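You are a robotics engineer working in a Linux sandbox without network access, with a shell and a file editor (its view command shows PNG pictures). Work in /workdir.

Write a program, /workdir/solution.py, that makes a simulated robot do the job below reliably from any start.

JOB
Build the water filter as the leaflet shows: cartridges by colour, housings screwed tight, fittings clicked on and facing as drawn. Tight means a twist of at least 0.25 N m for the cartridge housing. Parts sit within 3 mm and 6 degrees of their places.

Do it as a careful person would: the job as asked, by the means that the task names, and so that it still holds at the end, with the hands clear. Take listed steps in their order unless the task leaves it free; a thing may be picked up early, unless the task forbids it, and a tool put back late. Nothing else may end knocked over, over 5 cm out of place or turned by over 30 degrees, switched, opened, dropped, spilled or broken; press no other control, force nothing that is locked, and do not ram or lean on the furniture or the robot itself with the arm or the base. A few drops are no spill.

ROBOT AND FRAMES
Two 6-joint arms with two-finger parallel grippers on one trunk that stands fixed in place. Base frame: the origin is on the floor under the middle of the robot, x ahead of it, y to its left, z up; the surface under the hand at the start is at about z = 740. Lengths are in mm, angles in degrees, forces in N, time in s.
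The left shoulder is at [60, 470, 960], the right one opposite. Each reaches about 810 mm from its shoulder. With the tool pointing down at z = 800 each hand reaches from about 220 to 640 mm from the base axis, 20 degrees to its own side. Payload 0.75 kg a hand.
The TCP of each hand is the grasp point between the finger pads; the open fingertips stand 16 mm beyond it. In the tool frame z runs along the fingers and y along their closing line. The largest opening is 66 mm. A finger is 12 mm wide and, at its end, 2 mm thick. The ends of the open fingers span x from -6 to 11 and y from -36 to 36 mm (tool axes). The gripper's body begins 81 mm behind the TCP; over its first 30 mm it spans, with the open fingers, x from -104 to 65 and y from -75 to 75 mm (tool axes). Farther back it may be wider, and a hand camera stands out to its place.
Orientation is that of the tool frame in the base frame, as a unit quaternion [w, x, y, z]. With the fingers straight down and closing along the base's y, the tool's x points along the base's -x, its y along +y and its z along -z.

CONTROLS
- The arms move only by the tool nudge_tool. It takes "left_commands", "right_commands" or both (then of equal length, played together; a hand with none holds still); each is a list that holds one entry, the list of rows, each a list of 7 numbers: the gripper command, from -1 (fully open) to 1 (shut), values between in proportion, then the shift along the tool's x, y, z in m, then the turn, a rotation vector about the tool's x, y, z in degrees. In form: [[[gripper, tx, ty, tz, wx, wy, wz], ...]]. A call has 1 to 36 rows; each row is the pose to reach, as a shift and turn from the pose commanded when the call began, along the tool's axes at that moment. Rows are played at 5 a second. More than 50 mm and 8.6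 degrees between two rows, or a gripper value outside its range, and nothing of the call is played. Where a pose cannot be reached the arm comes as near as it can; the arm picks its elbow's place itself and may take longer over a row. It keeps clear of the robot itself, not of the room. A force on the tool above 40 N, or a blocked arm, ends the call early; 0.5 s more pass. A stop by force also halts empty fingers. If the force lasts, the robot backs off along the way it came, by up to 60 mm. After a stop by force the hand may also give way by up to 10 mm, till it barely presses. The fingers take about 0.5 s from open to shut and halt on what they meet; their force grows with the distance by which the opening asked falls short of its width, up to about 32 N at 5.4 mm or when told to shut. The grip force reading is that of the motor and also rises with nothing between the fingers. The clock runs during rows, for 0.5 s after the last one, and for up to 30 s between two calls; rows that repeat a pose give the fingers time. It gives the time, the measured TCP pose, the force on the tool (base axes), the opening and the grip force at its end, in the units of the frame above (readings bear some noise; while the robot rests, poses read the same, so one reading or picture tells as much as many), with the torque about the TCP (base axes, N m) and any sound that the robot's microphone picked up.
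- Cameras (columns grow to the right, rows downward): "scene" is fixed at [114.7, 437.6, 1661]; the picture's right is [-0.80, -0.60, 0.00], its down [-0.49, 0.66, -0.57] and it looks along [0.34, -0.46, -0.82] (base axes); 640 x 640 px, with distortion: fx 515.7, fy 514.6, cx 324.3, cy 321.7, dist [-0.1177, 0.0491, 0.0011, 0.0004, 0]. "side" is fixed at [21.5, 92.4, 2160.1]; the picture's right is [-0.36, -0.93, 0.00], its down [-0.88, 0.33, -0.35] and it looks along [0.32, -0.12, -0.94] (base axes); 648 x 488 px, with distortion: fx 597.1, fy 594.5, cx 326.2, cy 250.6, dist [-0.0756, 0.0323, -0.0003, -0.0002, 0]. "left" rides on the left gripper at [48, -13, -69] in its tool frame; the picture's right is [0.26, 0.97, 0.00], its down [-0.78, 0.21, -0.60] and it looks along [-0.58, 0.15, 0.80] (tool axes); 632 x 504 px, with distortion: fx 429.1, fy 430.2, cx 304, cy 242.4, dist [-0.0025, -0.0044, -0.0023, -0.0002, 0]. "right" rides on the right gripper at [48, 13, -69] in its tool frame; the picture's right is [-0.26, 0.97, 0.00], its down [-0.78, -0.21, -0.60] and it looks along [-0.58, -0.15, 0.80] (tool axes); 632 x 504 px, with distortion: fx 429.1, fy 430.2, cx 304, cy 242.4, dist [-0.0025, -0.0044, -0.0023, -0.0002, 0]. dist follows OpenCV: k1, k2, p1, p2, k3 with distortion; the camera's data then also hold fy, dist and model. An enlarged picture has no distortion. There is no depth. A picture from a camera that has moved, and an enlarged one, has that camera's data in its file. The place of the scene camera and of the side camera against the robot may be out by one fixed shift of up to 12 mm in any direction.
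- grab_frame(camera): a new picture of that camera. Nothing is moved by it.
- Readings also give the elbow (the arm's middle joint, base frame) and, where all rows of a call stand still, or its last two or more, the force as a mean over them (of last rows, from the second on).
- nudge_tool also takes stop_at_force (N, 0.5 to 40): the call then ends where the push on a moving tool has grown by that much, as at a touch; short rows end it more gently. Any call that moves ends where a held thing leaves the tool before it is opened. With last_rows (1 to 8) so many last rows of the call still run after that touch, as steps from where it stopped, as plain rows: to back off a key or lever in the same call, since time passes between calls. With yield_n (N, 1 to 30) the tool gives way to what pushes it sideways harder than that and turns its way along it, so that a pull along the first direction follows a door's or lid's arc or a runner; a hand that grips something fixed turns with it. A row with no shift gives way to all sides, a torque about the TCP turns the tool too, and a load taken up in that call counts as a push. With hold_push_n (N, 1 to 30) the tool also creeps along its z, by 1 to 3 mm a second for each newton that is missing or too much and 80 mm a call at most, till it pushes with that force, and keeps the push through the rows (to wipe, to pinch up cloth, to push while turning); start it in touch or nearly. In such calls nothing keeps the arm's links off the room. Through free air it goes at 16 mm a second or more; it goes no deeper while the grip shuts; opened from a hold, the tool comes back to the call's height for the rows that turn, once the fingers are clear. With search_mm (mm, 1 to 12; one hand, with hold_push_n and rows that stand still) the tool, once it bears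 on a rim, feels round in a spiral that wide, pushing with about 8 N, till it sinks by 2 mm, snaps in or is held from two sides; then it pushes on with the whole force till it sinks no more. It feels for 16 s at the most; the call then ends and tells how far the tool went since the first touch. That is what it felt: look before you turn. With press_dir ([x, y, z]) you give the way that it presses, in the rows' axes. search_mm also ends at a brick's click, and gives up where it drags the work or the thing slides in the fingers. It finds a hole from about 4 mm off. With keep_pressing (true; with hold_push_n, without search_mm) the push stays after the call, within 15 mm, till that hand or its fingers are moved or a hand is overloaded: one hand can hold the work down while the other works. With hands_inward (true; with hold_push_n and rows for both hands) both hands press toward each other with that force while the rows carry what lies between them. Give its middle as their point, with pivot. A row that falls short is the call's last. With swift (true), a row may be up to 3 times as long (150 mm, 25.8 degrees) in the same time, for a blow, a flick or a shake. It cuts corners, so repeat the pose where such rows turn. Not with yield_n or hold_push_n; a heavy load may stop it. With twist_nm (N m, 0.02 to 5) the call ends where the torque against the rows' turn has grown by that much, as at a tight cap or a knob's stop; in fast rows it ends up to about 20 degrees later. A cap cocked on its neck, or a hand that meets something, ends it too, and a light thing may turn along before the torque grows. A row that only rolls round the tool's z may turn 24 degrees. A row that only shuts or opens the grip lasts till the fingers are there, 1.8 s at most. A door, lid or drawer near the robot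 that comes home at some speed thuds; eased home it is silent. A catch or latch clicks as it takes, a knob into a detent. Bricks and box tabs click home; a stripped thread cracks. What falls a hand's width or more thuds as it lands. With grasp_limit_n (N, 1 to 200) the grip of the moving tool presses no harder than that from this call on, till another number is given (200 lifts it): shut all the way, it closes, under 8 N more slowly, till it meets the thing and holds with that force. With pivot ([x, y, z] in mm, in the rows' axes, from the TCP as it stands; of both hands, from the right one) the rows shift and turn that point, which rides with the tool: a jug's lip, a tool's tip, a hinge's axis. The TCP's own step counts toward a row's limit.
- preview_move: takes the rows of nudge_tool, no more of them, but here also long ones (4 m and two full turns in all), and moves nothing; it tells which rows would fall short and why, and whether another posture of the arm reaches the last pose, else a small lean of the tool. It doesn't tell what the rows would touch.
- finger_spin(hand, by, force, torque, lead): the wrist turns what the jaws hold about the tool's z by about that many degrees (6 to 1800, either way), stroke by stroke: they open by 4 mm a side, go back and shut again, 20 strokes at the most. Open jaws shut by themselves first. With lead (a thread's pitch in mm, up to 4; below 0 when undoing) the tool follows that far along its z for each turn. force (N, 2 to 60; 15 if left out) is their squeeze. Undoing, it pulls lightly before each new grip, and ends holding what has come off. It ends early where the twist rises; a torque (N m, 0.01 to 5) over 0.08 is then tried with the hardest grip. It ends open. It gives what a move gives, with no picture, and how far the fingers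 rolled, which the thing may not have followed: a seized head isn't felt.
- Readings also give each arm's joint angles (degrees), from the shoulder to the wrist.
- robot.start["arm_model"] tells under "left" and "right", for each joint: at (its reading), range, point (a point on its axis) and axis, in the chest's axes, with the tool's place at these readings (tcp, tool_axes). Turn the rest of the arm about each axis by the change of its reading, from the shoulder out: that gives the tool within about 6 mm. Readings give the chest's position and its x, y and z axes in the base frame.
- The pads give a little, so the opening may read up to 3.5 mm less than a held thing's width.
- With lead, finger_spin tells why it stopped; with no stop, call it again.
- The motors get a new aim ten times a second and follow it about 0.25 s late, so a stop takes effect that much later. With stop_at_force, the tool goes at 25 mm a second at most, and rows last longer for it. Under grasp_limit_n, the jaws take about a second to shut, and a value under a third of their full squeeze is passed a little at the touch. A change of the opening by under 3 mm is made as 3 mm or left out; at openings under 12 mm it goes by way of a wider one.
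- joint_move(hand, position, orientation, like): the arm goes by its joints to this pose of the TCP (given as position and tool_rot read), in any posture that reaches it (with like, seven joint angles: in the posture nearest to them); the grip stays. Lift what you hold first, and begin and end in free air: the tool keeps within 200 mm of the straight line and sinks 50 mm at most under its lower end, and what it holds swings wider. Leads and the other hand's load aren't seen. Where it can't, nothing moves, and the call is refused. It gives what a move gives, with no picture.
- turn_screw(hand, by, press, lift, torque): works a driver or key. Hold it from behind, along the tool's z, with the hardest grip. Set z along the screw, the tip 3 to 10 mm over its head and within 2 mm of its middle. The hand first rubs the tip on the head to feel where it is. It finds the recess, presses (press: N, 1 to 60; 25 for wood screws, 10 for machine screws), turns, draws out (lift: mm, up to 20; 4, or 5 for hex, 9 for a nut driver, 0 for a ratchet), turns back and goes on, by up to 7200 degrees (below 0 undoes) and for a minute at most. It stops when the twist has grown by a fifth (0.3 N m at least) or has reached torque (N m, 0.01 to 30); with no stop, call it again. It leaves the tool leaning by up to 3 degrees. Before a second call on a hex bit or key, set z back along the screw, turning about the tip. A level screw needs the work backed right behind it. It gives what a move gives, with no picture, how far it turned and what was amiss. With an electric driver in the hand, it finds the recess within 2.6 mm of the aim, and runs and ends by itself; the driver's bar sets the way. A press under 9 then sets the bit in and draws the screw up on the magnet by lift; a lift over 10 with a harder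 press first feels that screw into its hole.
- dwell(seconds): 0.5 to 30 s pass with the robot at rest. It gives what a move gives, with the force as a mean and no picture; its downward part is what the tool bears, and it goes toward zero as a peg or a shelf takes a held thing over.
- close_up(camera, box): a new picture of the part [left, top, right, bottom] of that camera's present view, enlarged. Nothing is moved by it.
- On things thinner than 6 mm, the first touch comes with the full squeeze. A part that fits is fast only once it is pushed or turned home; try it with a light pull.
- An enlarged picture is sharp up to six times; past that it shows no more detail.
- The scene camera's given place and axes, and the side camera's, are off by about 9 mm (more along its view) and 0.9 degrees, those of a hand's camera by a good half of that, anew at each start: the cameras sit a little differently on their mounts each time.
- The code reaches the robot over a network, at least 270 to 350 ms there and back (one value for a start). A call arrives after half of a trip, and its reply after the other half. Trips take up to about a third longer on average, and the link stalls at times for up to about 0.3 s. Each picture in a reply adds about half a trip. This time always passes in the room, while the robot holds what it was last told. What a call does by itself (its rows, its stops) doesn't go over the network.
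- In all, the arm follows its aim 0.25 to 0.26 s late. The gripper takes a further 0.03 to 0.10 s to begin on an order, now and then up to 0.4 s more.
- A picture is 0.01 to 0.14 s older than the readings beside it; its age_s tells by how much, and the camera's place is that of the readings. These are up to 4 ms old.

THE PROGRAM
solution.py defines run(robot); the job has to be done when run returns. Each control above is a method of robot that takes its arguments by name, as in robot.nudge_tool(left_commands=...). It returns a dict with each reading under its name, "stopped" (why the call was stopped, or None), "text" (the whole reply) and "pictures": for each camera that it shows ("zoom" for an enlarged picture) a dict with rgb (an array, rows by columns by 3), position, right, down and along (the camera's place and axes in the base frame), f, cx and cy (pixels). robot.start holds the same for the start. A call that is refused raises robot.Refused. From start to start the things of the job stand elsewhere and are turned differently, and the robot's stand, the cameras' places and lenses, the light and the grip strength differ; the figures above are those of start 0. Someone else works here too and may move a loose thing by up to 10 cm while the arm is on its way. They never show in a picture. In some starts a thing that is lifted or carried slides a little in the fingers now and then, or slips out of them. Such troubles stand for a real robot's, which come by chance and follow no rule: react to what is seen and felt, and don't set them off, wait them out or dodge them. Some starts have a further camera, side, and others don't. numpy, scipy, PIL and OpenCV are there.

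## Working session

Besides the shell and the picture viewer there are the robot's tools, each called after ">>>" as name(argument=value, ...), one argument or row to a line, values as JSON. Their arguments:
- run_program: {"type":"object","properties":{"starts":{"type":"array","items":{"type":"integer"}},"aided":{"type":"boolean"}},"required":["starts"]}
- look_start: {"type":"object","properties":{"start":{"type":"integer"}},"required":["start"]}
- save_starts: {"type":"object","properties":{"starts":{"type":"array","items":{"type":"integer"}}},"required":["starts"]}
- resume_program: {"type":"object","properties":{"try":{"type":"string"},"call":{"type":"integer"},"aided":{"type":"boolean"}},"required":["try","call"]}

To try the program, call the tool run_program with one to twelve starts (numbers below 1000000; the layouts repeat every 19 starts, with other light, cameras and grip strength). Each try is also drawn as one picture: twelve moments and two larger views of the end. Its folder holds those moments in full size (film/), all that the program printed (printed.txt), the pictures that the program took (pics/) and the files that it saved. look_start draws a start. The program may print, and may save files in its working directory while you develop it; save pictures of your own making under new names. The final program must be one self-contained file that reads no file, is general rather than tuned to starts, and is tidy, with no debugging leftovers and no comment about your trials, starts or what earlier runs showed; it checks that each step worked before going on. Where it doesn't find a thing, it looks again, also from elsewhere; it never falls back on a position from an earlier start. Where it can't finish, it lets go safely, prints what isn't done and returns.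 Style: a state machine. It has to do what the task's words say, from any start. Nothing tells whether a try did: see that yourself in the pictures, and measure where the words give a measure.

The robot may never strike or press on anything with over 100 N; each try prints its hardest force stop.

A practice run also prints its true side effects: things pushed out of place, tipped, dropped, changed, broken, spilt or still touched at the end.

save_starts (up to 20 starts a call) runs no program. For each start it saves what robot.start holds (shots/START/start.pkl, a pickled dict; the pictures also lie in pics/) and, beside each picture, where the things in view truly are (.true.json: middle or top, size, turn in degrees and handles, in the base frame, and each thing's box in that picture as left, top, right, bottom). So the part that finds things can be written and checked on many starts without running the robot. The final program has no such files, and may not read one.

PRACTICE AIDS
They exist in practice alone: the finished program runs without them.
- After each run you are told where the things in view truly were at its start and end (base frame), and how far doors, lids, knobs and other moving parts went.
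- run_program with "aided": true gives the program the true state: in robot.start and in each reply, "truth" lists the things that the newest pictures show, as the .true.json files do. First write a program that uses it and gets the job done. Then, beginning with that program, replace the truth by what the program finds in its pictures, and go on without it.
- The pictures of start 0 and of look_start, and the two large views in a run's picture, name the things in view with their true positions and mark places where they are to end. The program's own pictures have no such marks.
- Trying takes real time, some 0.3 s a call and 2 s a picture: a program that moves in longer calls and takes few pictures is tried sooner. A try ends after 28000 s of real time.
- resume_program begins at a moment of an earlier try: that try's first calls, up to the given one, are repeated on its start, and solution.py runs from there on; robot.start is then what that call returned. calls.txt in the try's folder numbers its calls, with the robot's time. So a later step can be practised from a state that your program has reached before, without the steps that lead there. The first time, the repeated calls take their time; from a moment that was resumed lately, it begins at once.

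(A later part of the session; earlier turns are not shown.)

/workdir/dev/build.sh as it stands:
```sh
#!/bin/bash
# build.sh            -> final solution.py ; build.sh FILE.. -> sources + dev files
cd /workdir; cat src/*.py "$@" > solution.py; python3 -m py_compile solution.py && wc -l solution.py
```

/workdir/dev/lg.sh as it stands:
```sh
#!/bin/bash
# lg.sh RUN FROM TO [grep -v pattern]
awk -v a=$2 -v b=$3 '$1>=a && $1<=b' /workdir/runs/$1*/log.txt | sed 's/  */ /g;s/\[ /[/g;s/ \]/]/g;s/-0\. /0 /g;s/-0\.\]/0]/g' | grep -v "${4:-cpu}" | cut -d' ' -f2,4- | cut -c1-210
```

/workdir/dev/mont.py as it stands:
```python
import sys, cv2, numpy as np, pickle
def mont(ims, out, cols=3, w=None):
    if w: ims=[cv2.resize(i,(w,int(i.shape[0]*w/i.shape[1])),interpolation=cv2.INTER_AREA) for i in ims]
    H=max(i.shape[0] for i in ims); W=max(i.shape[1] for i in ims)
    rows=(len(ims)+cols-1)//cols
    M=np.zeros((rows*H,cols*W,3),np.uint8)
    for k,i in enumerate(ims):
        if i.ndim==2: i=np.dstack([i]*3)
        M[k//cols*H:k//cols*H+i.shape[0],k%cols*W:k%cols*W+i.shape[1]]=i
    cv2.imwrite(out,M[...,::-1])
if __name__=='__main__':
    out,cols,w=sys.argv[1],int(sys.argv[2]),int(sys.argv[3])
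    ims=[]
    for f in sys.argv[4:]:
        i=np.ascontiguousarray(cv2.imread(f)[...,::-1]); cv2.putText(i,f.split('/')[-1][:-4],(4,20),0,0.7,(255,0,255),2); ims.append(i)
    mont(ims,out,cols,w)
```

```bash
cd /workdir; cat src/a_geometry.py src/c_parts.py | grep -v '^$'
```

```text
"""Builds the water filter of the leaflet with two arms.
Lengths are in mm and angles in degrees. A pose is a 4 x 4 matrix.
"""
from contextlib import suppress
from functools import lru_cache
from itertools import product
import cv2
import numpy as np
from scipy.optimize import least_squares
from scipy.spatial import ConvexHull
from scipy.spatial.transform import Rotation
TABLE = 740.0
X, Y, Z = np.eye(3)
HANDS = ("left", "right")
# ---------------------------------------------------------------- geometry
def norm(v):
    return np.linalg.norm(v, axis=-1)
def unit(v):
    v = np.asarray(v, float)
    return v / (norm(v)[..., None] + 1e-12)
def dot(a, b):
    return (a * b).sum(-1)
def angle(a, b):
    return np.degrees(np.arccos(np.clip(dot(unit(a), unit(b)), -1, 1)))
def wrap(degrees):
    return (degrees + 180) % 360 - 180
def rot(vector):
    """Rotation matrix of a rotation vector."""
    return Rotation.from_rotvec(np.radians(vector)).as_matrix()
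def rot_vector(R):
    return np.degrees(Rotation.from_matrix(R[..., :3, :3]).as_rotvec())
def about(axis, degrees):
    """Rotation matrices about axis 0, 1 or 2."""
    a = np.radians(degrees)
    i, j = (axis + 1) % 3, (axis + 2) % 3
    R = np.zeros(np.shape(a) + (3, 3))
    R[..., axis, axis] = 1
    R[..., i, i] = R[..., j, j] = np.cos(a)
    R[..., j, i] = np.sin(a)
    R[..., i, j] = -np.sin(a)
    return R
def round_z(*headings):
    """Level directions."""
    return about(2, np.array(headings or range(0, 180, 15)))[..., 0]
def round_y(*slopes):
    return about(1, np.array(slopes, float))[..., 0]
def pose(p=(0, 0, 0), R=np.eye(3)):
    T = np.zeros(np.broadcast_shapes(np.shape(p)[:-1], np.shape(R)[:-2]) + (4, 4))
    T[..., :3, :3], T[..., :3, 3], T[..., 3, 3] = R, p, 1
    return T
def inverse(T):
    R = np.swapaxes(T[..., :3, :3], -1, -2)
    return pose(-(R @ T[..., :3, 3:])[..., 0], R)
def apply(T, points):
    points = np.asarray(points, float)
    if points.ndim == 1:
        return T[..., :3, :3] @ points + T[..., :3, 3]
    return points @ np.swapaxes(T[..., :3, :3], -1, -2) + T[..., None, :3, 3]
def shifted(T, shift):
    return pose(shift) @ T
def moved(T, step, centre):
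    """T shifted by step[:3] and turned by step[3:] about a point, in world axes."""
    R = rot(step[3:])
    return pose(centre + step[:3] - R @ centre, R) @ T
def difference(A, B, point=(0, 0, 0)):
    """The shift of a body point and the turn that lead from pose A to pose B."""
    turn = B[..., :3, :3] @ np.swapaxes(A[..., :3, :3], -1, -2)
    return np.concatenate([apply(B, point) - apply(A, point), rot_vector(turn)], -1)
def align(a, b):
    """The smallest rotation that takes direction a to direction b."""
    axis = np.cross(a, b)
    if norm(axis) < 1e-9:
        axis = np.cross(a, [0.3, 0.5, 0.8])
    return rot(unit(axis) * angle(a, b))
def levelled(T, height):
    """Pose T stood upright at a height."""
    return pose(np.r_[T[:2, 3], height], align(T[:3, 2], Z) @ T[:3, :3])
def heading(v):
    return np.degrees(np.arctan2(v[..., 1], v[..., 0]))
# ---------------------------------------------------------------- kinematics
SHOULDER = {"left": np.array([60.0, 470, 960]), "right": np.array([60.0, -470, 960])}
MIRROR = {"left": np.array([-1, 1, 1, -1, 1, -1]), "right": np.ones(6)}
UPPER_ARM, FOREARM, HAND_LENGTH = np.hypot(300, 60), 300.0, 199.8
ELBOW_SET = np.degrees(np.arctan2(60, 300))
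FLANGE = about(1, 90.0)
JOINT_RANGE = np.array([[-115, 115], [-80, 69.3], [30, 152], [-160, 160], [6, 123], [-171, 171]])
def chain(hand, q):
    """Tool pose, elbow, wrist and the six joint axes for joint angles q."""
    q = np.asarray(q, float) * MIRROR[hand]
    waist = about(2, q[..., 0])
    elbow = SHOULDER[hand] + (waist @ about(1, q[..., 1] + ELBOW_SET))[..., 2] * UPPER_ARM
    forearm = waist @ about(1, q[..., 1] + q[..., 2] - 90)
    wrist = elbow + forearm[..., 0] * FOREARM
    rolled = forearm @ about(0, q[..., 3])
    R = rolled @ about(1, q[..., 4]) @ about(0, q[..., 5]) @ FLANGE
    axes = np.stack([waist[..., 2], waist[..., 1], waist[..., 1],
                     forearm[..., 0], rolled[..., 1], R[..., 2]], -2)
    return pose(wrist + R[..., 2] * HAND_LENGTH, R), elbow, wrist, axes * MIRROR[hand][:, None]
def forward(hand, q):
    return chain(hand, q)[0]
def jacobian(hand, q):
    """Tool shift and turn for each degree of each joint."""
    T, elbow, wrist, axes = chain(hand, q)
    points = np.array([SHOULDER[hand]] * 2 + [elbow] + [wrist] * 3)
    return np.hstack([np.radians(np.cross(axes, T[:3, 3] - points)), axes]).T
def joints_for(hand, T):
    """Elbow-up joint angles for tool poses; NaN where the arm is too short."""
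    w = T[..., :3, 3] - T[..., :3, 2] * HAND_LENGTH - SHOULDER[hand]
    span, out = norm(w), norm(w[..., :2])
    cosine = (UPPER_ARM ** 2 + span ** 2 - FOREARM ** 2) / (2 * UPPER_ARM * span)
    upper = np.arctan2(out, w[..., 2]) - np.arccos(np.where(abs(cosine) <= 1, cosine, np.nan))
    pitch = np.degrees(np.arctan2(UPPER_ARM * np.cos(upper) - w[..., 2], out - UPPER_ARM * np.sin(upper)))
    lift = np.degrees(upper) - ELBOW_SET
    M = about(1, -pitch) @ about(2, -heading(w)) @ T[..., :3, :3] @ FLANGE.T
    wrist = np.degrees([np.arctan2(M[..., 1, 0], -M[..., 2, 0]), np.arccos(np.clip(M[..., 0, 0], -1, 1)),
                        np.arctan2(M[..., 0, 1], M[..., 0, 2])])
    return np.stack([heading(w), lift, pitch + 90 - lift, *wrist], -1) * MIRROR[hand]
def joint_margin(q):
    """How far the joints are from the ends of their working range."""
    margin = np.minimum(q - JOINT_RANGE[:, 0], JOINT_RANGE[:, 1] - q).min(-1)
    return np.nan_to_num(margin, nan=-99.0)
# ---------------------------------------------------------------- the kit
DECK = 30.0
STATIONS = {"sediment": -84.0, "carbon": 0.0, "resin": 84.0}
WRAPS = {"sediment": "pale", "carbon": "black", "resin": "orange"}
INLET, GAUGE_PIN, TAP_PIN, CAP_PIN = (-152, 30), (-152, -30), (152, 30), (152, -30)
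def pin(radius, low, high, bevel=0.8):
    return [(0, low), (radius, low), (radius, high - bevel), (radius - bevel, high), (0, high)]
def base_shape():
    shape = Shape(4.0)
    for name, x in STATIONS.items():
        shape.lathe(pin(21.2, 0, 14.6), "grey", pose([x, 0, DECK]))
        shape.lathe(pin(6.27, 14.6, 30.8, 1.2), "grey", pose([x, 0, DECK]))
        shape.patch([(x + a, b, DECK + 0.2) for a, b in ((-20.1, -50), (20.1, -50), (20.1, -35.8), (-20.1, -35.8))],
                    WRAPS[name])
    shape.lathe(pin(6.8, 0, 15.8), "brass", pose([*GAUGE_PIN, DECK]))
    shape.lathe(pin(10.35, 0, 14.8)[:-1] + [(6.15, 14.8), (6.15, 10)], "grey", pose([*INLET, DECK]), [4])
    for place in (TAP_PIN, CAP_PIN):
        shape.lathe(pin(6.8, 0, 23.8), "grey", pose([*place, DECK]))
    for out, half, length in ((X, 179.6, 48), (-X, 179.6, 48), (Y, 57.6, 170), (-Y, 57.6, 170)):
        middle, along = out * (half - 5.3) + Z * (DECK - 5.3), np.cross(Z, out) * length
        shape.limb(middle - along, middle + along, (5.3, 5.3), "white", facing=out + Z * 0.8)
    shape.mark([(x, y, DECK) for x in range(-170, 171, 20) for y in (-29, 30, 46) if abs(x) < 135 or y > 40], "white")
    shape.solids.append(Hull([(x * (180 - cut), y * (58 - cut), z) for x in (1, -1) for y in (1, -1)
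                              for cut, z in ((0.5, 0), (0.5, DECK - 5.5), (5.5, DECK))]))
    return shape.finish()
def cartridge_shape(colour):
    return (Shape().lathe([(6.8, 4), (6.8, 0), (17.4, 0), (18, 0.6), (18, 4.7), (0, 4.7)], "white", creases=[1])
            .lathe([(17.9, 4.7), (17.9, 80.1)], colour)
            .lathe([(0, 80.1), (18, 80.1), (18, 84.2), (17.4, 84.8), (6.8, 84.8), (6.8, 81)], "white", creases=[4])
            .finish())
def housing_shape():
    return (Shape(4.0).lathe([(21.6, 3), (21.6, 0), (26.9, 0), (27.7, 0.8), (27.7, 14), (0, 14)], "blue", creases=[1])
            .lathe([(25.3, 14), (25.3, 91.6)], "glass")
            .lathe([(0, 91.6), (27.5, 91.6), (27.5, 106.9), (26, 110.4), (16, 112.2), (0, 113.2)], "blue").finish())
def gauge_shape():
    dial = pose([0, 0, 45], about(0, -90))
    return (Shape(2.5).lathe([(7.3, 3), (7.3, 0), (12.5, 0), (13, 0.5), (13, 17.6), (11.3, 17.6), (6.1, 27.5)],
                             "brass", creases=[1])
            .lathe([(0, -8), (20.9, -8), (20.9, 6.2), (19, 8.1), (0, 8.1)], "black", dial)
            .lathe([(0, -8.1), (18, -8.1), (19, -8.1)], "white", dial, [1])
            .mark(apply(dial, about(2, np.arange(0, 360, 10))[..., 0] * 14 - Z * 8), "white").finish())
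def elbow_shape():
    nozzle = pose([0, 0, 33.8], about(1, -90))
    return (Shape(2.0).lathe([(10.9, 3), (10.9, 0), (15, 0), (15.5, 0.5), (15.5, 37.9), (10.9, 43.9), (0, 43.9)],
                             "grey", creases=[1])
            .lathe([(8, 13), (8, 28), (0, 28)], "grey", nozzle)
            .lathe([(6.8, 28), (6.8, 31.8), (0, 31.8)], "blue", nozzle).finish())
def faucet_shape():
    path = [(0, 32.6), (0, 92), (1.1, 103.1), (4.8, 111.2), (15, 119.5), (25, 123.4), (42.2, 123.8), (54, 122.2),
            (62.3, 114.8), (65.3, 107.6), (65.5, 96.9), (65.5, 83.7)]
    return (Shape().lathe([(7.2, 3), (7.2, 0), (15.5, 0), (16, 0.5), (16, 28.1), (5.4, 32.6)], "chrome", creases=[1])
            .tube([(x, 0, z) for x, z in path], 5.4, "chrome")
            .lathe([(5.4, -1), (5.4, 0), (0, 0)], "chrome", pose([65.5, 0, 83.7], about(0, 180))).finish())
def leaflet_shape():
    card = [(0, 210, 0), (0, -210, 0), (150, -210, 268), (150, 210, 268)]
    shape = Shape(12.0).patch(card, "white")
    shape.solids.append(Hull(card + [(193, y, 0) for y in (210, -210)]))
    return shape.finish()
def rack_shape():
    shape = Shape(5.0).block((-70, 70), (-105, 105), (0, 16), "any")
    for y in (-75, -25, 25, 75):
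        shape.lathe([(9, 16.1), (6.7, 16.1), (6.7, 14)], "any", pose([-45, y, 0]), [1])
        shape.mark([(-45, y, 16)], "dark")
    for y in (-68, 0, 68):
        shape.mark(about(2, np.arange(0, 360, 45))[..., 0] * 25 + [22.5, y, 27], "red")
    shape.solids.append(Hull.box((12, 33), (-102, 102), (16, 24)))
    return shape.finish()
SHAPES = {
    "leaflet": leaflet_shape(),
    "rack": rack_shape(),
    "base": base_shape(),
    **{name: cartridge_shape(colour) for name, colour in WRAPS.items()},
    "housing": housing_shape(),
    "gauge": gauge_shape(),
    "elbow": elbow_shape(),
    "faucet": faucet_shape(),
    "seal": Shape().lathe([(21.9, 1), (21.9, 0), (27.7, 0), (27.7, 4.6), (21.9, 4.6), (21.9, 0), (23, 0)],
                          "red", bore=21.9).finish(),
    "plug": Shape(2.0).lathe([(0, 0), (5.6, 0), (6.2, 0.6), (6.2, 9.8), (11.4, 9.8), (11.4, 18.9), (10.4, 19.9),
                              (0, 19.9)], "green").finish(),
    "strainer": Shape(2.0).lathe([(0, 0), (5.2, 0), (5.8, 0.6), (5.8, 13.3)], "any")
    .lathe([(0, 13.3), (9.8, 13.3), (9.8, 21.4), (9.3, 21.9), (4.8, 21.9), (4.8, 17)], "yellow", creases=[4]).finish(),
    "cap": Shape(2.5).lathe([(7.3, 3), (7.3, 0), (14.5, 0), (14.5, 21.3), (11, 24.8), (0, 24.8)],
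                            "blue", creases=[1]).finish(),
    "collar": Shape(2.5).lathe([(7.3, 4), (7.3, 0), (17.8, 0), (17.4, 9), (7.3, 9), (7.3, 5)],
                               "chrome", creases=[1, 2, 3, 4], bore=7.3).finish(),
    "stand": Shape().lathe([(0, 0), (35, 0), (35, 10.4), (6.7, 10.4), (6.7, 24.7), (0, 24.7)],
                           "chrome", creases=[2]).finish(),
}
ROUND = {*STATIONS, "housing", "seal", "plug", "strainer", "cap", "collar", "stand"}
COUNTS = {"seal": 3, "plug": 3, "housing": 3, "collar": 2}
def resting(kind, tilt=0.0, roll=0.0, height=0.0):
    """The pose, over the origin, of a thing that rests tipped so far on a top of that height."""
    T = pose(R=about(1, tilt) @ about(2, roll))
    low = apply(T, SHAPES[kind].cloud)[:, 2].min()
    return shifted(T, np.r_[-apply(T, SHAPES[kind].centre)[:2], height - low])
# The ways in which a thing can rest: upright first, then as (tilt, roll).
TIPPED = {
    **{name: [(90, 0)] for name in STATIONS},
    "housing": [(90, 0), (180, 0)],
    "plug": [(62, 0), (180, 0)],
    "strainer": [(72, 0), (180, 0)],
    "cap": [(90, 0), (180, 0)],
    "gauge": [(96.2, 90), (96.2, -90)],
    "elbow": [(90, 105.8), (90, -105.8), (180, 0)],
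    "faucet": [(95.9, 90), (95.9, -90)],
}
RESTS = {kind: [resting(kind, *way) for way in [(0, 0), *TIPPED.get(kind, [])]] for kind in SHAPES}
OPEN = 66.0
TIP = np.array([3.0, 0, 16])
FINGER = np.array([(x, y, z) for z, xs, ys in (
    (16.3, (-1, 8), (0, 2)), (-30, (-17, 21), (4,)), (-30, (-9, 13), (25,)), (-47, (-24, 28), (5.5,)),
    (-47, (-20, 24), (28.5,)), (-73, (-24, 28), (8, 28.5))) for x in xs for y in ys])
@lru_cache(None)
def fingers_shape(width):
    return Shape(solids=[Hull((FINGER + Y * width / 2) * [1, sign, 1]) for sign in (1, -1)]).finish()
@lru_cache(None)
def hand_shape(hand, width):
    side = 13 if hand == "right" else -13
    return Shape(solids=fingers_shape(width).solids + [
        Hull.box((-25, 24), (-76, 76), (-100, -73)),
        Hull([(x, side + y, z) for x, z in ((56, -66), (38, -79), (68, -83), (51, -96)) for y in (-13, 13)]),
        Hull.box((-40, 55), (-24, 24), (-135, -95)),
        Hull.box((-104, -40), (-26, 26), (-140, -95)),
        Cylinder(np.eye(4), 38, -220, -135)]).finish()
```

```bash
cd /workdir; cat src/d_vision.py | grep -v '^$'; cat dev/core.py
```

```text
# ---------------------------------------------------------------- vision
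class View:
    """A picture with the pose of its camera."""
    def __init__(self, picture):
        self.rgb = np.ascontiguousarray(picture["rgb"], np.uint8)
        self.size = np.array(self.rgb.shape[1::-1])
        self.focal = np.array([picture["f"], picture.get("fy", picture["f"])], float)
        self.middle = np.array([picture["cx"], picture["cy"]], float)
        self.lens = np.array(picture.get("dist", np.zeros(5)), float)
        u, _, v = np.linalg.svd(np.array([picture["right"], picture["down"], picture["along"]]).T)
        self.given = pose(picture["position"], u @ v)
        self.pose = self.given
        self.screens = []
        tints = tint(self.rgb[::8, ::8]).reshape(-1, 3)
        self.wood = WOOD
        for width in (0.14, 0.08, 0.08):
            near = (norm(tints[:, :2] - self.wood[:2]) < width) & (tints[:, 2] > 4)
            self.wood = np.median(tints[near], 0) if near.mean() > 0.05 else self.wood
        self.wood = self.wood.astype(np.float32)
    @property
    def eye(self):
        return self.pose[:3, 3]
    def pixels(self, points):
        q = (points - self.eye) @ self.pose[:3, :3]
        x = q[..., :2] / np.maximum(q[..., 2:], 1e-2)
        if self.lens.any():
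            k1, k2, p1, p2, k3 = self.lens
            r, a, b = np.minimum(dot(x, x), 2), x[..., 0], x[..., 1]
            x = x * (1 + r * (k1 + r * (k2 + r * k3)))[..., None] + np.stack(
                [2 * p1 * a * b + p2 * (r + 2 * a * a), p1 * (r + 2 * b * b) + 2 * p2 * a * b], -1)
        return x * self.focal + self.middle
    def rays(self, pixels):
        x = (np.asarray(pixels, float) - self.middle) / self.focal
        x = cv2.undistortPoints(x.reshape(-1, 1, 2), np.eye(3), self.lens)[:, 0]
        return np.c_[x, np.ones(len(x))] @ self.pose[:3, :3].T
    def on_level(self, pixels, height):
        rays = self.rays(pixels)
        return self.eye + rays * (height - self.eye[2]) / np.minimum(rays[:, 2:], -1e-3)
    def scale(self, point):
        """Pixels for each mm at a point."""
        return self.focal[0] / max((point - self.eye) @ self.pose[:3, 2], 10)
    def inside(self, pixels, border=4):
        return ((pixels >= border) & (pixels < self.size - 1 - border)).all(-1)
    def hidden(self, points, others, grow=1.0):
        """Which points lie behind the other things, given as (shape, pose)."""
        hidden = np.zeros(len(points), bool)
        rays = unit(points - self.eye)
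        for shape, T in [*others, *self.screens]:
            centre = apply(T, shape.centre) - self.eye
            near = ~hidden & (norm(np.cross(rays, centre)) < shape.size + 3)
            if near.any():
                into = inverse(T)
                start = points[near] - rays[near] * (grow + 1.5)
                hidden[near] = shape.hides(apply(into, start), apply(into, self.eye), grow)
        return hidden
    def sample(self, pixels):
        pixels = pixels.astype(np.float32)
        return cv2.remap(self.rgb, pixels[..., 0], pixels[..., 1], cv2.INTER_LINEAR,
                         borderMode=cv2.BORDER_REPLICATE).astype(np.float32)
    def likeness(self, rgb, colour):
        """How well pixels match a colour, in the light or in the shade; chrome may mirror anything."""
        tints = tint(rgb) - self.wood
        match = np.maximum(likeness(tints, colour), 0.9 * likeness(tints + np.float32(Z * 0.6), colour))
        return np.maximum(match, 0.6 * (colour == COLOURS.index("chrome")))
class Outline:
    """The edge samples of a shape at a pose that a view should show."""
    def __init__(self, view, shape, T, others=()):
        points, along, outward, colours, shown = shape.edges(apply(inverse(T), view.eye))
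        index = np.flatnonzero(shown)
        self.whole = max(len(index), 1)
        points = apply(T, points[index])
        pixels = view.pixels(points)
        keep = view.inside(pixels)
        keep[keep] = ~view.hidden(points[keep], others)
        self.index = index[keep]
        self.points, self.pixels, self.colours = points[keep], pixels[keep], colours[self.index]
        along, outward = (view.pixels(self.points + 0.05 * v[self.index] @ T[:3, :3].T) - self.pixels
                          for v in (along, outward))
        normals = unit(np.c_[along[:, 1], -along[:, 0]])
        self.normals = normals * np.where(dot(outward, normals) < 0, -1, 1)[:, None]
        self.view = view
    def __len__(self):
        return len(self.index)
    def measure(self, reach, depth):
        """Offset along each normal to the likeliest edge within reach, its contrast, and how well
        the colour fits at that depth within it."""
        steps = np.arange(-reach - depth, reach + 3, dtype=float)
        line = self.pixels[:, None] + self.normals[:, None] * steps[:, None]
        along = self.normals[:, None, ::-1] * [1.5, -1.5]
        profile = sum(self.view.sample(line + k * along) for k in (-1, 0, 1)) / 3
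        colour = self.view.likeness(profile[:, :2 * reach + 1], self.colours[:, None])
        profile, steps = profile[:, depth - 2:], steps[depth:-2]
        slope = norm(profile[:, 2:] - profile[:, :-2]) * 160 / (profile[:, 1:-1].mean(2) + 40)
        before, here, after = slope[:, :-2], slope[:, 1:-1], slope[:, 2:]
        peaks = here * (here >= after) * (here > before)
        best = (np.sqrt(np.minimum(peaks, 60)) * (0.4 + colour) * np.exp(-(steps / reach) ** 2)).argmax(1)
        pick = np.arange(len(best)), best
        bend = np.minimum(before[pick] - 2 * here[pick] + after[pick], -1e-6)
        return steps[best] + np.clip((before[pick] - after[pick]) / (2 * bend), -1, 1), peaks[pick], colour[pick]
    def gradient(self, centre):
        """Pixels along each normal for each mm and degree that the shape moves."""
        base = self.pixels
        shift = np.stack([dot(self.view.pixels(self.points + 0.01 * e) - base, self.normals) / 0.01
                          for e in np.eye(3)], 1)
        return np.hstack([shift, np.radians(np.cross(self.points - centre, shift))])
class Fit:
    """A fitted pose, the share of edges that agree with it, and its information matrix."""
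    def __init__(self, T, quality=0.0, seen=0.0, information=np.zeros((6, 6))):
        self.pose, self.quality, self.seen, self.information = T, quality, seen, information
def fit_pose(views, shape, T, stiffness, others=(), reach=4.0, anchor=None, rounds=8, pivot=None):
    """Moves a shape onto the edges in the views; stiffness ties it, about a pivot, to the anchor pose.
    The outline may also swell a little, so that its size is not taken for its distance."""
    anchor, pivot = T if anchor is None else anchor, shape.centre if pivot is None else pivot
    stiffness = np.diag(np.r_[stiffness, 16] + 1e-3)
    fit = Fit(T)
    for share in np.minimum(np.geomspace(1.4, 0.15, rounds), 1):
        centre = apply(T, pivot)
        rows, whole = [], 0
        for view in views:
            outline = Outline(view, shape, T, others)
            whole += outline.whole
            if len(outline):
                scale = view.scale(apply(T, shape.centre))
                span = int(np.clip(reach * share * scale, 3, 30))
                fine = max(1.0, 0.3 * scale)
                sizes = np.tile([scale, max(span / 4, 0.8 * fine), fine], (len(outline), 1))
                rows.append(np.c_[outline.gradient(centre), sizes, *outline.measure(span, int(2.5 + 0.6 * scale))])
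        if sum(map(len, rows)) < 10:
            return Fit(T)
        rows = np.vstack(rows)
        J, (spread, fine, offset, contrast, colour) = rows[:, :7], rows[:, 7:].T
        pull = stiffness @ np.r_[difference(T, anchor, pivot), 0]
        step = np.zeros(7)
        for _ in range(4):
            weight = np.minimum(contrast / 20, 1) * (0.3 + 0.7 * colour) / 4 / (spread ** 2 + (offset - J @ step) ** 2)
            information = J.T @ (J * weight[:, None])
            step = np.linalg.solve(information + stiffness, J.T @ (weight * offset) + pull)
        T = moved(T, step[:6], centre)
        agree = (abs(offset - J @ step) < 1.2 * fine) & (contrast > 6)
        fit = Fit(T, (agree * (0.4 + 0.6 * colour)).mean(), len(rows) / whole, information[:6, :6])
    return fit
def best(fits):
    return max(fits, key=lambda fit: fit.quality)
import sys,glob,pickle,time,os
sys.path.insert(0,'/workdir/dev')
for _f in sorted(glob.glob('/workdir/src/*.py')): exec(compile(open(_f).read(),_f,'exec'))
from mont import mont
np.set_printoptions(precision=2,suppress=True,linewidth=200)
def draw(v,items,im=None,others=(),col=(255,0,255),r=1):
    im=v.rgb.copy() if im is None else im
    for sh,T in items:
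        for u in Outline(v,sh,T,others).pixels: cv2.circle(im,(int(u[0]*16),int(u[1]*16)),int(16*r),col,-1,cv2.LINE_AA,4)
    return im
def readpose(r,h):
    w,x,y,z=r[h+'_tool_rot']; return pose(r[h+'_position'],Rotation.from_quat([x,y,z,w]).as_matrix())
def readq(r,h):
    q=np.delete(np.array(r[h+'_joint angles'],float),2); W=np.array([20,20,20,12,12,12.])
    J=jacobian(h,q)*W[:,None]; e=difference(forward(h,q),readpose(r,h))*W
    return q+np.linalg.solve(J.T@J+np.eye(6)*30**2,J.T@e)
```

```bash
cd /workdir; cat > dev/cfg.json <<'E'
{"mishaps":4,"34":{"kinds":["housing"]},"37":{"kinds":["collar","cap","faucet"]},"46":{"kinds":["collar","cap","faucet"]},"32":{"kinds":["carbon","housing"]}}
E
dev/build.sh dev/h.py
```

```text
2409 solution.py
```

>>> run_program(
  starts=[32,34,37,46],
)

```text
start 32: the program ran to its end; ended at 1129 s after 472 calls; force stops 0; side effects: none; picture: runs/038_start32/film.png
truly, at the start (base frame, mm): water filter base middle [509.0, 66.0, 770.0], turned -81.0 degrees; housing seal middle [503.0, 486.0, 766.0], turned -86.0 degrees; sediment cartridge middle [335.0, 238.0, 782.0], turned 15.0 degrees; cartridge plug middle [307.0, 290.0, 750.0], turned 77.0 degrees; housing seal middle [508.0, 418.0, 766.0], turned -86.0 degrees; carbon cartridge middle [295.0, 139.0, 782.0], turned 33.0 degrees; cartridge plug middle [700.0, 322.0, 750.0], turned 70.0 degrees; housing seal middle [512.0, 350.0, 766.0], turned -86.0 degrees; resin cartridge middle [352.0, 443.0, 782.0], turned 73.0 degrees; cartridge plug middle [376.0, 144.0, 750.0], turned 152.0 degrees; inlet strainer middle [659.0, 113.0, 751.0], turned -63.0 degrees; chrome collar middle [535.0, -277.0, 744.0], turned -91.0 degrees; chrome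 collar middle [280.0, -102.0, 744.0], turned -129.0 degrees; cartridge housing middle [581.0, -179.0, 768.0], turned 3.0 degrees; cartridge housing middle [581.0, -389.0, 768.0], turned 81.0 degrees; cartridge housing middle [453.0, -228.0, 796.0], turned -95.0 degrees
truly, at the end (base frame, mm): water filter base middle [504.0, 68.0, 770.0], turned -81.0 degrees; housing seal middle [503.0, 486.0, 766.0], turned -86.0 degrees; sediment cartridge middle [335.0, 238.0, 782.0], turned 15.0 degrees; cartridge plug middle [307.0, 290.0, 750.0], turned 77.0 degrees; housing seal middle [508.0, 418.0, 766.0], turned -86.0 degrees; carbon cartridge middle [504.0, 68.0, 827.0], turned -128.0 degrees; cartridge plug middle [700.0, 322.0, 750.0], turned 70.0 degrees; housing seal middle [512.0, 350.0, 766.0], turned -86.0 degrees; resin cartridge middle [352.0, 443.0, 782.0], turned 73.0 degrees; cartridge plug middle [376.0, 144.0, 750.0], turned 152.0 degrees; inlet strainer middle [659.0, 113.0, 751.0], turned -63.0 degrees; chrome collar middle [535.0, -277.0, 744.0], turned -91.0 degrees; chrome collar middle [280.0, -102.0, 744.0], turned -129.0 degrees; cartridge housing middle [491.0, 151.0, 831.0], turned -68.0 degrees; cartridge housing middle [504.0, 68.0, 831.0], turned -151.0 degrees; cartridge housing middle [517.0, -15.0, 831.0], turned -146.0 degrees
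Setback: the housing is not where it was.
The water filter is built.
seated 4 of 4 calls 472

start 34: the program ran to its end; ended at 920 s after 386 calls; force stops 0; side effects: none; picture: runs/038_start34/film.png
truly, at the start (base frame, mm): water filter base middle [560.0, -156.0, 770.0], turned -92.0 degrees; housing seal middle [553.0, 269.0, 766.0], turned -74.0 degrees; sediment cartridge middle [315.0, 54.0, 782.0], turned -129.0 degrees; cartridge plug middle [421.0, -83.0, 750.0], turned -29.0 degrees; housing seal middle [572.0, 203.0, 766.0], turned -74.0 degrees; carbon cartridge middle [355.0, -71.0, 782.0], turned -73.0 degrees; cartridge plug middle [456.0, 46.0, 750.0], turned 101.0 degrees; housing seal middle [590.0, 138.0, 766.0], turned -74.0 degrees; resin cartridge middle [392.0, 105.0, 782.0], turned 63.0 degrees; cartridge plug middle [704.0, 129.0, 750.0], turned -174.0 degrees; inlet strainer middle [444.0, -31.0, 751.0], turned 11.0 degrees; chrome collar middle [685.0, -251.0, 744.0], turned 81.0 degrees; chrome collar middle [318.0, -356.0, 744.0], turned -52.0 degrees; cartridge housing middle [595.0, -394.0, 796.0], turned -89.0 degrees; cartridge housing middle [672.0, -521.0, 768.0], turned 57.0 degrees; cartridge housing middle [511.0, -394.0, 796.0], turned -95.0 degrees
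truly, at the end (base frame, mm): water filter base middle [545.0, -156.0, 770.0], turned -88.0 degrees; housing seal middle [553.0, 269.0, 766.0], turned -74.0 degrees; sediment cartridge middle [315.0, 54.0, 782.0], turned -129.0 degrees; cartridge plug middle [421.0, -83.0, 750.0], turned -29.0 degrees; housing seal middle [572.0, 203.0, 766.0], turned -74.0 degrees; carbon cartridge middle [355.0, -71.0, 782.0], turned -73.0 degrees; cartridge plug middle [456.0, 46.0, 750.0], turned 101.0 degrees; housing seal middle [590.0, 138.0, 766.0], turned -74.0 degrees; resin cartridge middle [392.0, 105.0, 782.0], turned 63.0 degrees; cartridge plug middle [704.0, 129.0, 750.0], turned -174.0 degrees; inlet strainer middle [444.0, -31.0, 751.0], turned 11.0 degrees; chrome collar middle [685.0, -251.0, 744.0], turned 81.0 degrees; chrome collar middle [318.0, -356.0, 744.0], turned -52.0 degrees; cartridge housing middle [545.0, -156.0, 831.0], turned -142.0 degrees; cartridge housing middle [548.0, -240.0, 831.0], turned -57.0 degrees; cartridge housing middle [543.0, -72.0, 831.0], turned -43.0 degrees
The water filter is built.
seated 3 of 3 calls 386

start 37: the program ran to its end; ended at 1052 s after 422 calls; force stops 0; side effects: none; picture: runs/038_start37/film.png
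truly, at the start (base frame, mm): water filter base middle [481.0, 4.0, 770.0], turned -84.0 degrees; housing seal middle [529.0, 389.0, 766.0], turned -90.0 degrees; sediment cartridge middle [293.0, 110.0, 782.0], turned 53.0 degrees; cartridge plug middle [373.0, 48.0, 750.0], turned -120.0 degrees; housing seal middle [529.0, 321.0, 766.0], turned -90.0 degrees; carbon cartridge middle [361.0, 224.0, 782.0], turned -124.0 degrees; cartridge plug middle [299.0, 207.0, 750.0], turned -179.0 degrees; housing seal middle [529.0, 253.0, 766.0], turned -90.0 degrees; resin cartridge middle [379.0, 294.0, 782.0], turned 167.0 degrees; cartridge plug middle [612.0, 282.0, 750.0], turned -63.0 degrees; inlet strainer middle [599.0, 357.0, 748.0], turned -54.0 degrees; chrome collar middle [356.0, -451.0, 744.0], turned 141.0 degrees; chrome collar middle [428.0, -232.0, 744.0], turned 70.0 degrees; cartridge housing middle [624.0, -247.0, 768.0], turned 97.0 degrees; cartridge housing middle [621.0, -435.0, 768.0], turned -159.0 degrees; cartridge housing middle [538.0, -260.0, 796.0], turned -113.0 degrees
truly, at the end (base frame, mm): water filter base middle [481.0, 4.0, 770.0], turned -84.0 degrees; housing seal middle [529.0, 389.0, 766.0], turned -90.0 degrees; sediment cartridge middle [293.0, 110.0, 782.0], turned 53.0 degrees; cartridge plug middle [373.0, 48.0, 750.0], turned -120.0 degrees; housing seal middle [529.0, 321.0, 766.0], turned -90.0 degrees; carbon cartridge middle [361.0, 224.0, 782.0], turned -124.0 degrees; cartridge plug middle [299.0, 207.0, 750.0], turned -179.0 degrees; housing seal middle [529.0, 253.0, 766.0], turned -90.0 degrees; resin cartridge middle [379.0, 294.0, 782.0], turned 167.0 degrees; cartridge plug middle [612.0, 282.0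, 750.0], turned -63.0 degrees; inlet strainer middle [599.0, 357.0, 748.0], turned -54.0 degrees; chrome collar middle [467.0, -150.0, 774.0], turned -122.0 degrees; chrome collar middle [526.0, -144.0, 774.0], turned 126.0 degrees; cartridge housing middle [624.0, -247.0, 768.0], turned 97.0 degrees; cartridge housing middle [621.0, -435.0, 768.0], turned -159.0 degrees; cartridge housing middle [538.0, -260.0, 796.0], turned -113.0 degrees
Setback: the faucet does not go on.
Setback: the faucet is not where it was.
Setback: the faucet is not found.
Setback: the faucet is not found.
Not done: step 9: faucet, step 9: cap.
seated 2 of 4 calls 422

start 46: the program ran to its end; ended at 884 s after 401 calls; force stops 0; side effects: none; picture: runs/038_start46/film.png
truly, at the start (base frame, mm): water filter base middle [490.0, 0.0, 770.0], turned -90.0 degrees; housing seal middle [530.0, 400.0, 766.0], turned -87.0 degrees; sediment cartridge middle [283.0, 218.0, 782.0], turned -47.0 degrees; cartridge plug middle [505.0, 475.0, 750.0], turned 99.0 degrees; housing seal middle [533.0, 332.0, 766.0], turned -87.0 degrees; carbon cartridge middle [365.0, 133.0, 782.0], turned 51.0 degrees; cartridge plug middle [359.0, 456.0, 750.0], turned 101.0 degrees; housing seal middle [536.0, 264.0, 766.0], turned -87.0 degrees; resin cartridge middle [392.0, 316.0, 782.0], turned -93.0 degrees; cartridge plug middle [732.0, 392.0, 750.0], turned -20.0 degrees; inlet strainer middle [308.0, 48.0, 751.0], turned 114.0 degrees; chrome collar middle [359.0, 62.0, 744.0], turned 94.0 degrees; chrome collar middle [356.0, -434.0, 744.0], turned -122.0 degrees; cartridge housing middle [564.0, -252.0, 768.0], turned -19.0 degrees; cartridge housing middle [583.0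, -398.0, 768.0], turned 106.0 degrees; cartridge housing middle [390.0, -226.0, 796.0], turned -90.0 degrees
truly, at the end (base frame, mm): water filter base middle [490.0, 0.0, 770.0], turned -90.0 degrees; housing seal middle [530.0, 400.0, 766.0], turned -87.0 degrees; sediment cartridge middle [283.0, 218.0, 782.0], turned -47.0 degrees; cartridge plug middle [505.0, 475.0, 750.0], turned 99.0 degrees; housing seal middle [533.0, 332.0, 766.0], turned -87.0 degrees; carbon cartridge middle [365.0, 133.0, 782.0], turned 51.0 degrees; cartridge plug middle [359.0, 456.0, 750.0], turned 101.0 degrees; housing seal middle [536.0, 264.0, 766.0], turned -87.0 degrees; resin cartridge middle [392.0, 316.0, 782.0], turned -93.0 degrees; cartridge plug middle [732.0, 392.0, 750.0], turned -20.0 degrees; inlet strainer middle [308.0, 48.0, 751.0], turned 114.0 degrees; chrome collar middle [460.0, -152.0, 774.0], turned -167.0 degrees; chrome collar middle [521.0, -152.0, 774.0], turned 107.0 degrees; cartridge housing middle [564.0, -252.0, 768.0], turned -19.0 degrees; cartridge housing middle [583.0, -398.0, 768.0], turned 106.0 degrees; cartridge housing middle [390.0, -226.0, 796.0], turned -90.0 degrees
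Setback: the faucet does not go on.
Setback: the faucet does not go on.
Setback: the faucet is not where it was.
Setback: the faucet is not found.
Not done: step 9: faucet, step 9: cap.
seated 2 of 4 calls 401
```

```bash
cd /workdir; grep -n "TRANSFER\|MISHAP\|check\|find " runs/038_start37/log.txt | cut -d: -f2- | cut -c1-200; echo; grep -n "TRANSFER\|MISHAP\|check\|find " runs/038_start46/log.txt | cut -d: -f2- | cut -c1-200
```

```text
  69   161 TRANSFER collar right from [ 427. -226.  744.] tilt 0 lean 5 w 35.6 -> SEAT [ 524. -137.  770.] tilt 0 lean 5 cost 0.5
  92   234   check collar True q0.80 s0.71 [ 0.3  0.1  0.2 -0.2 -1.2 -0. ]
  92   234 TRANSFER faucet right from [ 412. -444.  754.] tilt 89 lean 40 w 10.8 -> STAND [ 425. -346.  750.] tilt 0 lean 50 cost 8.6
 164   386 MISHAP set_down the faucet does not go on
 175   410 TRANSFER collar right from [ 357. -446.  744.] tilt 0 lean 0 w 35.6 -> SEAT [ 465. -144.  770.] tilt 0 lean 0 cost 0.0
 198   455   check collar True q0.88 s0.80 [ 0.7  0.6 -0.1  0.2 -0.9  0. ]
 198   455 TRANSFER cap right from [625. -18. 752.] tilt 0 lean 45 w 29 -> table [ 352. -476.  740.] tilt 0 lean 45 cost 9.7
 215   493 TRANSFER faucet right from [ 466. -532.  752.] tilt 98 lean 38 w 10.8 -> STAND [ 425. -346.  750.] tilt 0 lean 60 cost 8.6
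 236   538 MISHAP set_down the faucet is not where it was
 253   583   find [('faucet', None)]
 317   768   find [('faucet', None)]
 317   768 MISHAP search the faucet is not found
 417  1030   find [('faucet', None)]
 417  1030 MISHAP search the faucet is not found

  69   159 TRANSFER collar right from [ 352. -436.  744.] tilt 0 lean 0 w 35.6 -> SEAT [ 518. -155.  770.] tilt 0 lean 0 cost 0.4
  98   239   check collar True q0.86 s0.78 [ 0.6  0.1  0.3  0.2 -0.7 -0. ]
  98   239 TRANSFER collar right from [358.  59. 745.] tilt 0 lean 15 w 35.6 -> SEAT [ 458. -155.  770.] tilt 0 lean 15 cost 0.7
 125   297   check collar True q0.77 s0.71 [-0.1  0.   0.3 -1.  -0.   0. ]
 125   297 TRANSFER faucet right from [ 344. -304.  757.] tilt 100 lean 40 w 10.8 -> STAND [ 382. -314.  750.] tilt 0 lean 60 cost 8.9
 197   420 MISHAP set_down the faucet does not go on
 207   440 TRANSFER faucet right from [ 348. -536.  756.] tilt 99 lean 44 w 10.8 -> STAND [ 382. -314.  750.] tilt 0 lean 60 cost 9.4
 275   548 MISHAP set_down the faucet does not go on
 285   567 TRANSFER faucet right from [ 349. -528.  756.] tilt 100 lean 27 w 10.8 -> STAND [ 382. -314.  750.] tilt 0 lean 80 cost 12.9
 314   636 TRANSFER faucet right from [ 339. -357.  763.] tilt 96 lean 36 w 10.8 -> SEAT [ 518. -155.  779.] tilt 0 lean 60 cost 2.3
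 317   642 MISHAP pick the faucet is not where it was
 332   683   find [('plug', None), ('faucet', None)]
 395   856   find [('plug', [360.0, 453.0, 750.0]), ('faucet', None)]
 395   856 MISHAP search the faucet is not found
```

View /workdir/runs/038_start37/film.png

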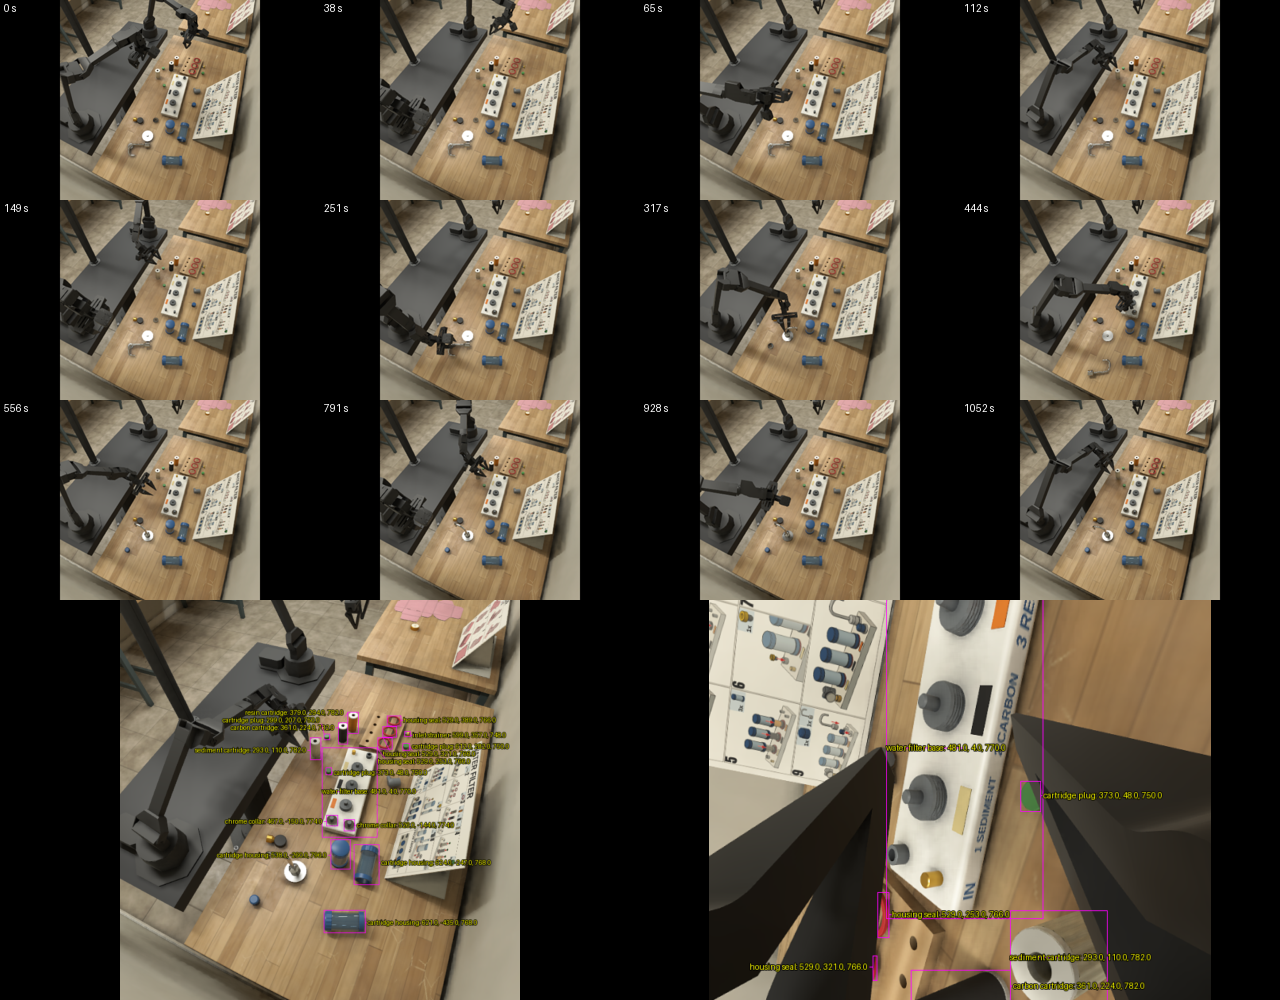

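```bash
cd /workdir; dev/lg.sh 038_start37 92 140 "cpu\|jaws"; echo ...; dev/lg.sh 038_start37 215 240 "cpu\|jaws"; ls runs/038_start37/*faucet*.jpg | tr '\n' ' ' | sed 's/runs.038_start37.//g'
```

```text
92 host base q0.71 s0.23 n1 [0.1 0.2 -1.1 0.1 0. -0.3]
92 check collar True q0.80 s0.71 [0.3 0.1 0.2 -0.2 -1.2 0]
92 TRANSFER faucet right from [412. -444. 754.] tilt 89 lean 40 w 10.8 -> STAND [425. -346. 750.] tilt 0 lean 50 cost 8.6
95 observe faucet q0.61 s0.54 n11 [1.1 0.1 -1.1 0.6 -0.9 2.2]
100 load faucet q0.77 s0.32 [0.3 -0.1 0.6 -0.1 0.1 -0.3] w 9.9
103 load faucet q0.73 s0.31 [0. 0.1 0.4 0.5 0.3 0] w 9.9
103 host stand q0.00 s0.00 n1 [0. 0. 0. 0. 0. 0.]
103 rel [1.5 0. 39.1 0.4 0.1 -0.3]
104 bring [0. 0. 20.3] miss [-0.5 0.3 1.3 0.5 -0.3 0.1] n 1
105 load faucet q0.75 s0.31 [0.1 -0.1 0 -0.1 -0.1 0.] w 9.9
105 host stand q0.00 s0.00 n1 [0. 0. 0. 0. 0. 0.]
105 rel [-0.4 0.2 21.6 0.4 -0.3 0.1]
106 bring [0. 0. 17.8] miss [-0.5 -0.6 1. -0.1 0.2 -0.1] n 1
107 lower 13.3 F0.0 [-0.1 -0.5 13.5 -0.2 0. -0.2] F [-3.5 -3.3 2.5] w 9.9
108 lower 7.8 F0.0 [0 -0.6 8.9 -0.1 0 -0.3] F [-0.6 1.7 4.5] w 9.9
109 lower 2.3 F0.0 [1. -0.7 8.4 -0.4 0 0.2] F [-2.6 -0.8 11.1] w 9.9
111 load faucet q0.69/0.83 s0.33 [-0.1 0.6 0.2 0.5 0.1 0] w 9.9
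111 host stand q0.00 s0.00 n1 [0. 0. 0. 0. 0. 0.]
111 rel [-0.8 -0.4 22.1 0.1 0.2 0.2]
112 bring [0. 0. 17.8] miss [0.4 -1.1 0.9 0 0. -0.1] n 1
113 lower 13.2 F0.0 [0.5 -0.4 13.1 -0.2 0.1 -0.1] F [-3.9 -4.7 2.6] w 9.9
114 lower 7.7 F0.0 [0.5 0.2 9. 0 -0.3 0.1] F [0.8 1.5 4.5] w 9.9
115 lower 2.2 F0.0 [2.5 -0.4 8.6 -0.3 -0.6 0.2] F [-7.2 -4.3 13.7] w 9.9
117 load faucet q0.79 s0.30 [-0.3 0.7 0 0.5 0.1 0] w 9.9
117 host stand q0.00 s0.00 n1 [0. 0. 0. 0. 0. 0.]
117 rel [0.7 0.2 21.1 0.2 -0.2 -0.1]
118 bring [0. 0. 17.8] miss [-0.6 0.5 -0.4 -0.1 0.1 0.1] n 1
119 lower 11.9 F0.0 [-0.4 1. 11.1 0 0.1 0] F [-4.5 -4.9 1.6] w 9.9
120 lower 6.4 F0.0 [-0.1 0.7 8.4 0.1 -0.2 -0.1] F [-1.2 2.8 8.6] w 9.9
121 lower 0.9 F0.0 [1.1 0.8 8.3 0 -0.4 0] F [-11.4 -4.8 18.2] w 9.9
123 load faucet q0.79 s0.29 [-0.4 0.4 0. 0.3 0.3 0] w 9.9
123 host stand q0.00 s0.00 n1 [0. 0. 0. 0. 0. 0.]
123 rel [-0.6 1.2 18.9 0.3 0.2 0.1]
123 bring [0. 0. 17.8] miss [-0.6 1.2 1.1 0.3 0.2 0.1] n 0
124 lower 13.4 F0.0 [-0.7 0.7 14. 0.2 0. -0.3] F [-3.9 -4.1 1.7] w 9.9
125 lower 7.9 F0.0 [0 1.1 9.1 0.3 0 -0.1] F [-3.5 -2.6 1.8] w 9.9
126 lower 2.4 F0.0 [1. 0.9 8.3 0. -0.1 0.2] F [-9.6 -4.3 13.3] w 9.9
128 load faucet q0.81 s0.30 [-0.4 0.2 -0.1 0.1 0.2 0.] w 9.9
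128 host stand q0.00 s0.00 n1 [0. 0. 0. 0. 0. 0.]
128 rel [-0.3 0.5 21.4 0.3 0.1 0.]
132 bring [1.5 0. 17.8] miss [-0.4 0.2 0.1 0.1 0.2 -0.2] n 4
133 lower 12.4 F0.0 [0.2 0.2 13.1 0.1 0.1 0] F [-5.1 -4.3 3.5] w 9.9
134 lower 6.9 F0.0 [1.4 0.1 12.6 -0.3 -0.3 0.1] F [-9. -4.7 17.3] w 9.9
136 load faucet q0.68/0.74 s0.32 [0 0.2 0.2 0.3 0. 0] w 9.9
136 host stand q0.00 s0.00 n1 [0. 0. 0. 0. 0. 0.]
136 rel [0.1 0.3 20.9 0. -0.3 0.]
137 bring [-0.7 1.3 17.8] miss [1. 0.6 0.7 0.2 0.1 0.3] n 1
138 lower 13.0 F0.0 [1.2 1.3 14. 0.3 -0.1 0] F [-2.7 -3.3 2.4] w 9.9
139 lower 7.5 F0.0 [1.6 1.7 12.9 0.1 0 0.4] F [-1.4 0.4 10.1] w 9.9
140 !! the right tool went since the first touch: [0.5, 0.8, -0.4]
...
215 observe cap q0.73 s1.00 n1 [-0.8 -0.8 0 0. 0. 0.]
215 TRANSFER faucet right from [466. -532. 752.] tilt 98 lean 38 w 10.8 -> STAND [425. -346. 750.] tilt 0 lean 60 cost 8.6
218 observe faucet q0.57 s0.50 n11 [-2.5 -1.8 -2. -0.1 1.5 -1.3]
224 load faucet q0.81 s0.23 [0. -0.2 -0.8 0.3 -0.3 0.6] w 9.9
226 load faucet q0.68/0.79 s0.25 [-0.4 0.1 0.1 -0.1 0.7 0] w 9.9
226 host stand q1.00 s0.15 n1 [-0.3 -0.1 0. 0. 0 0]
226 rel [1.4 0.1 41.2 -0.2 0.4 0.]
227 bring [0. 0. 20.3] miss [0.8 0.3 1. 0 0 0.2] n 1
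228 load faucet q0.59/0.77 s0.27 [1.7 -0.3 2.4 2.4 -1. -0.2] w 9.9
228 host stand q0.94 s0.14 n1 [0 0. 0. 0. 0 0]
228 rel [2.2 -0.2 23.7 2.3 -1. 0.]
229 bring [0. 0. 17.8] miss [0.2 -0.4 1.7 0. 0.1 -0.4] n 1
230 lower 14.0 F0.0 [1.5 -0.4 14. -0.1 -0.3 0] F [-4.3 0.3 3.] w 9.9
231 lower 8.5 F0.0 [0.7 -0.1 7.9 0 -0.3 0] F [-4. -0.9 2.] w 9.9
232 lower 3.0 F0.0 [1.6 0.2 4.4 0.1 0 -0.2] F [-8. -0.5 9.1] w 9.9
233 lower -2.0 F0.0 [2.7 1.3 4. 0.4 -0.6 0] F [-7.8 -2.2 17.1] w 9.9
236 observe faucet q0.43 s0.45 n5 [-1.4 1.9 0. 0. -0.1 0.9]
236 MISHAP set_down the faucet is not where it was
236 RECOVER
p0095obs_faucet.jpg p0100look_faucet.jpg p0103look_faucet.jpg p0105look_faucet.jpg p0111look_faucet.jpg p0117look_faucet.jpg p0123look_faucet.jpg p0128look_faucet.jpg p0136look_faucet.jpg p0143look_faucet.jpg p0148look_faucet.jpg p0153look_faucet.jpg p0160look_faucet.jpg p0164look_faucet.jpg p0169look_faucet.jpg p0175obs_faucet.jpg p0218obs_faucet.jpg p0224look_faucet.jpg p0226look_faucet.jpg p0228look_faucet.jpg p0236obs_faucet.jpg 
```

```bash
cd /workdir/runs/038_start37; python3 ../../dev/mont.py /workdir/v/a.png 3 520 p0095obs_faucet.jpg p0100look_faucet.jpg p0105look_faucet.jpg p0218obs_faucet.jpg p0228look_faucet.jpg p0236obs_faucet.jpg
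```

```text
(no output)
```

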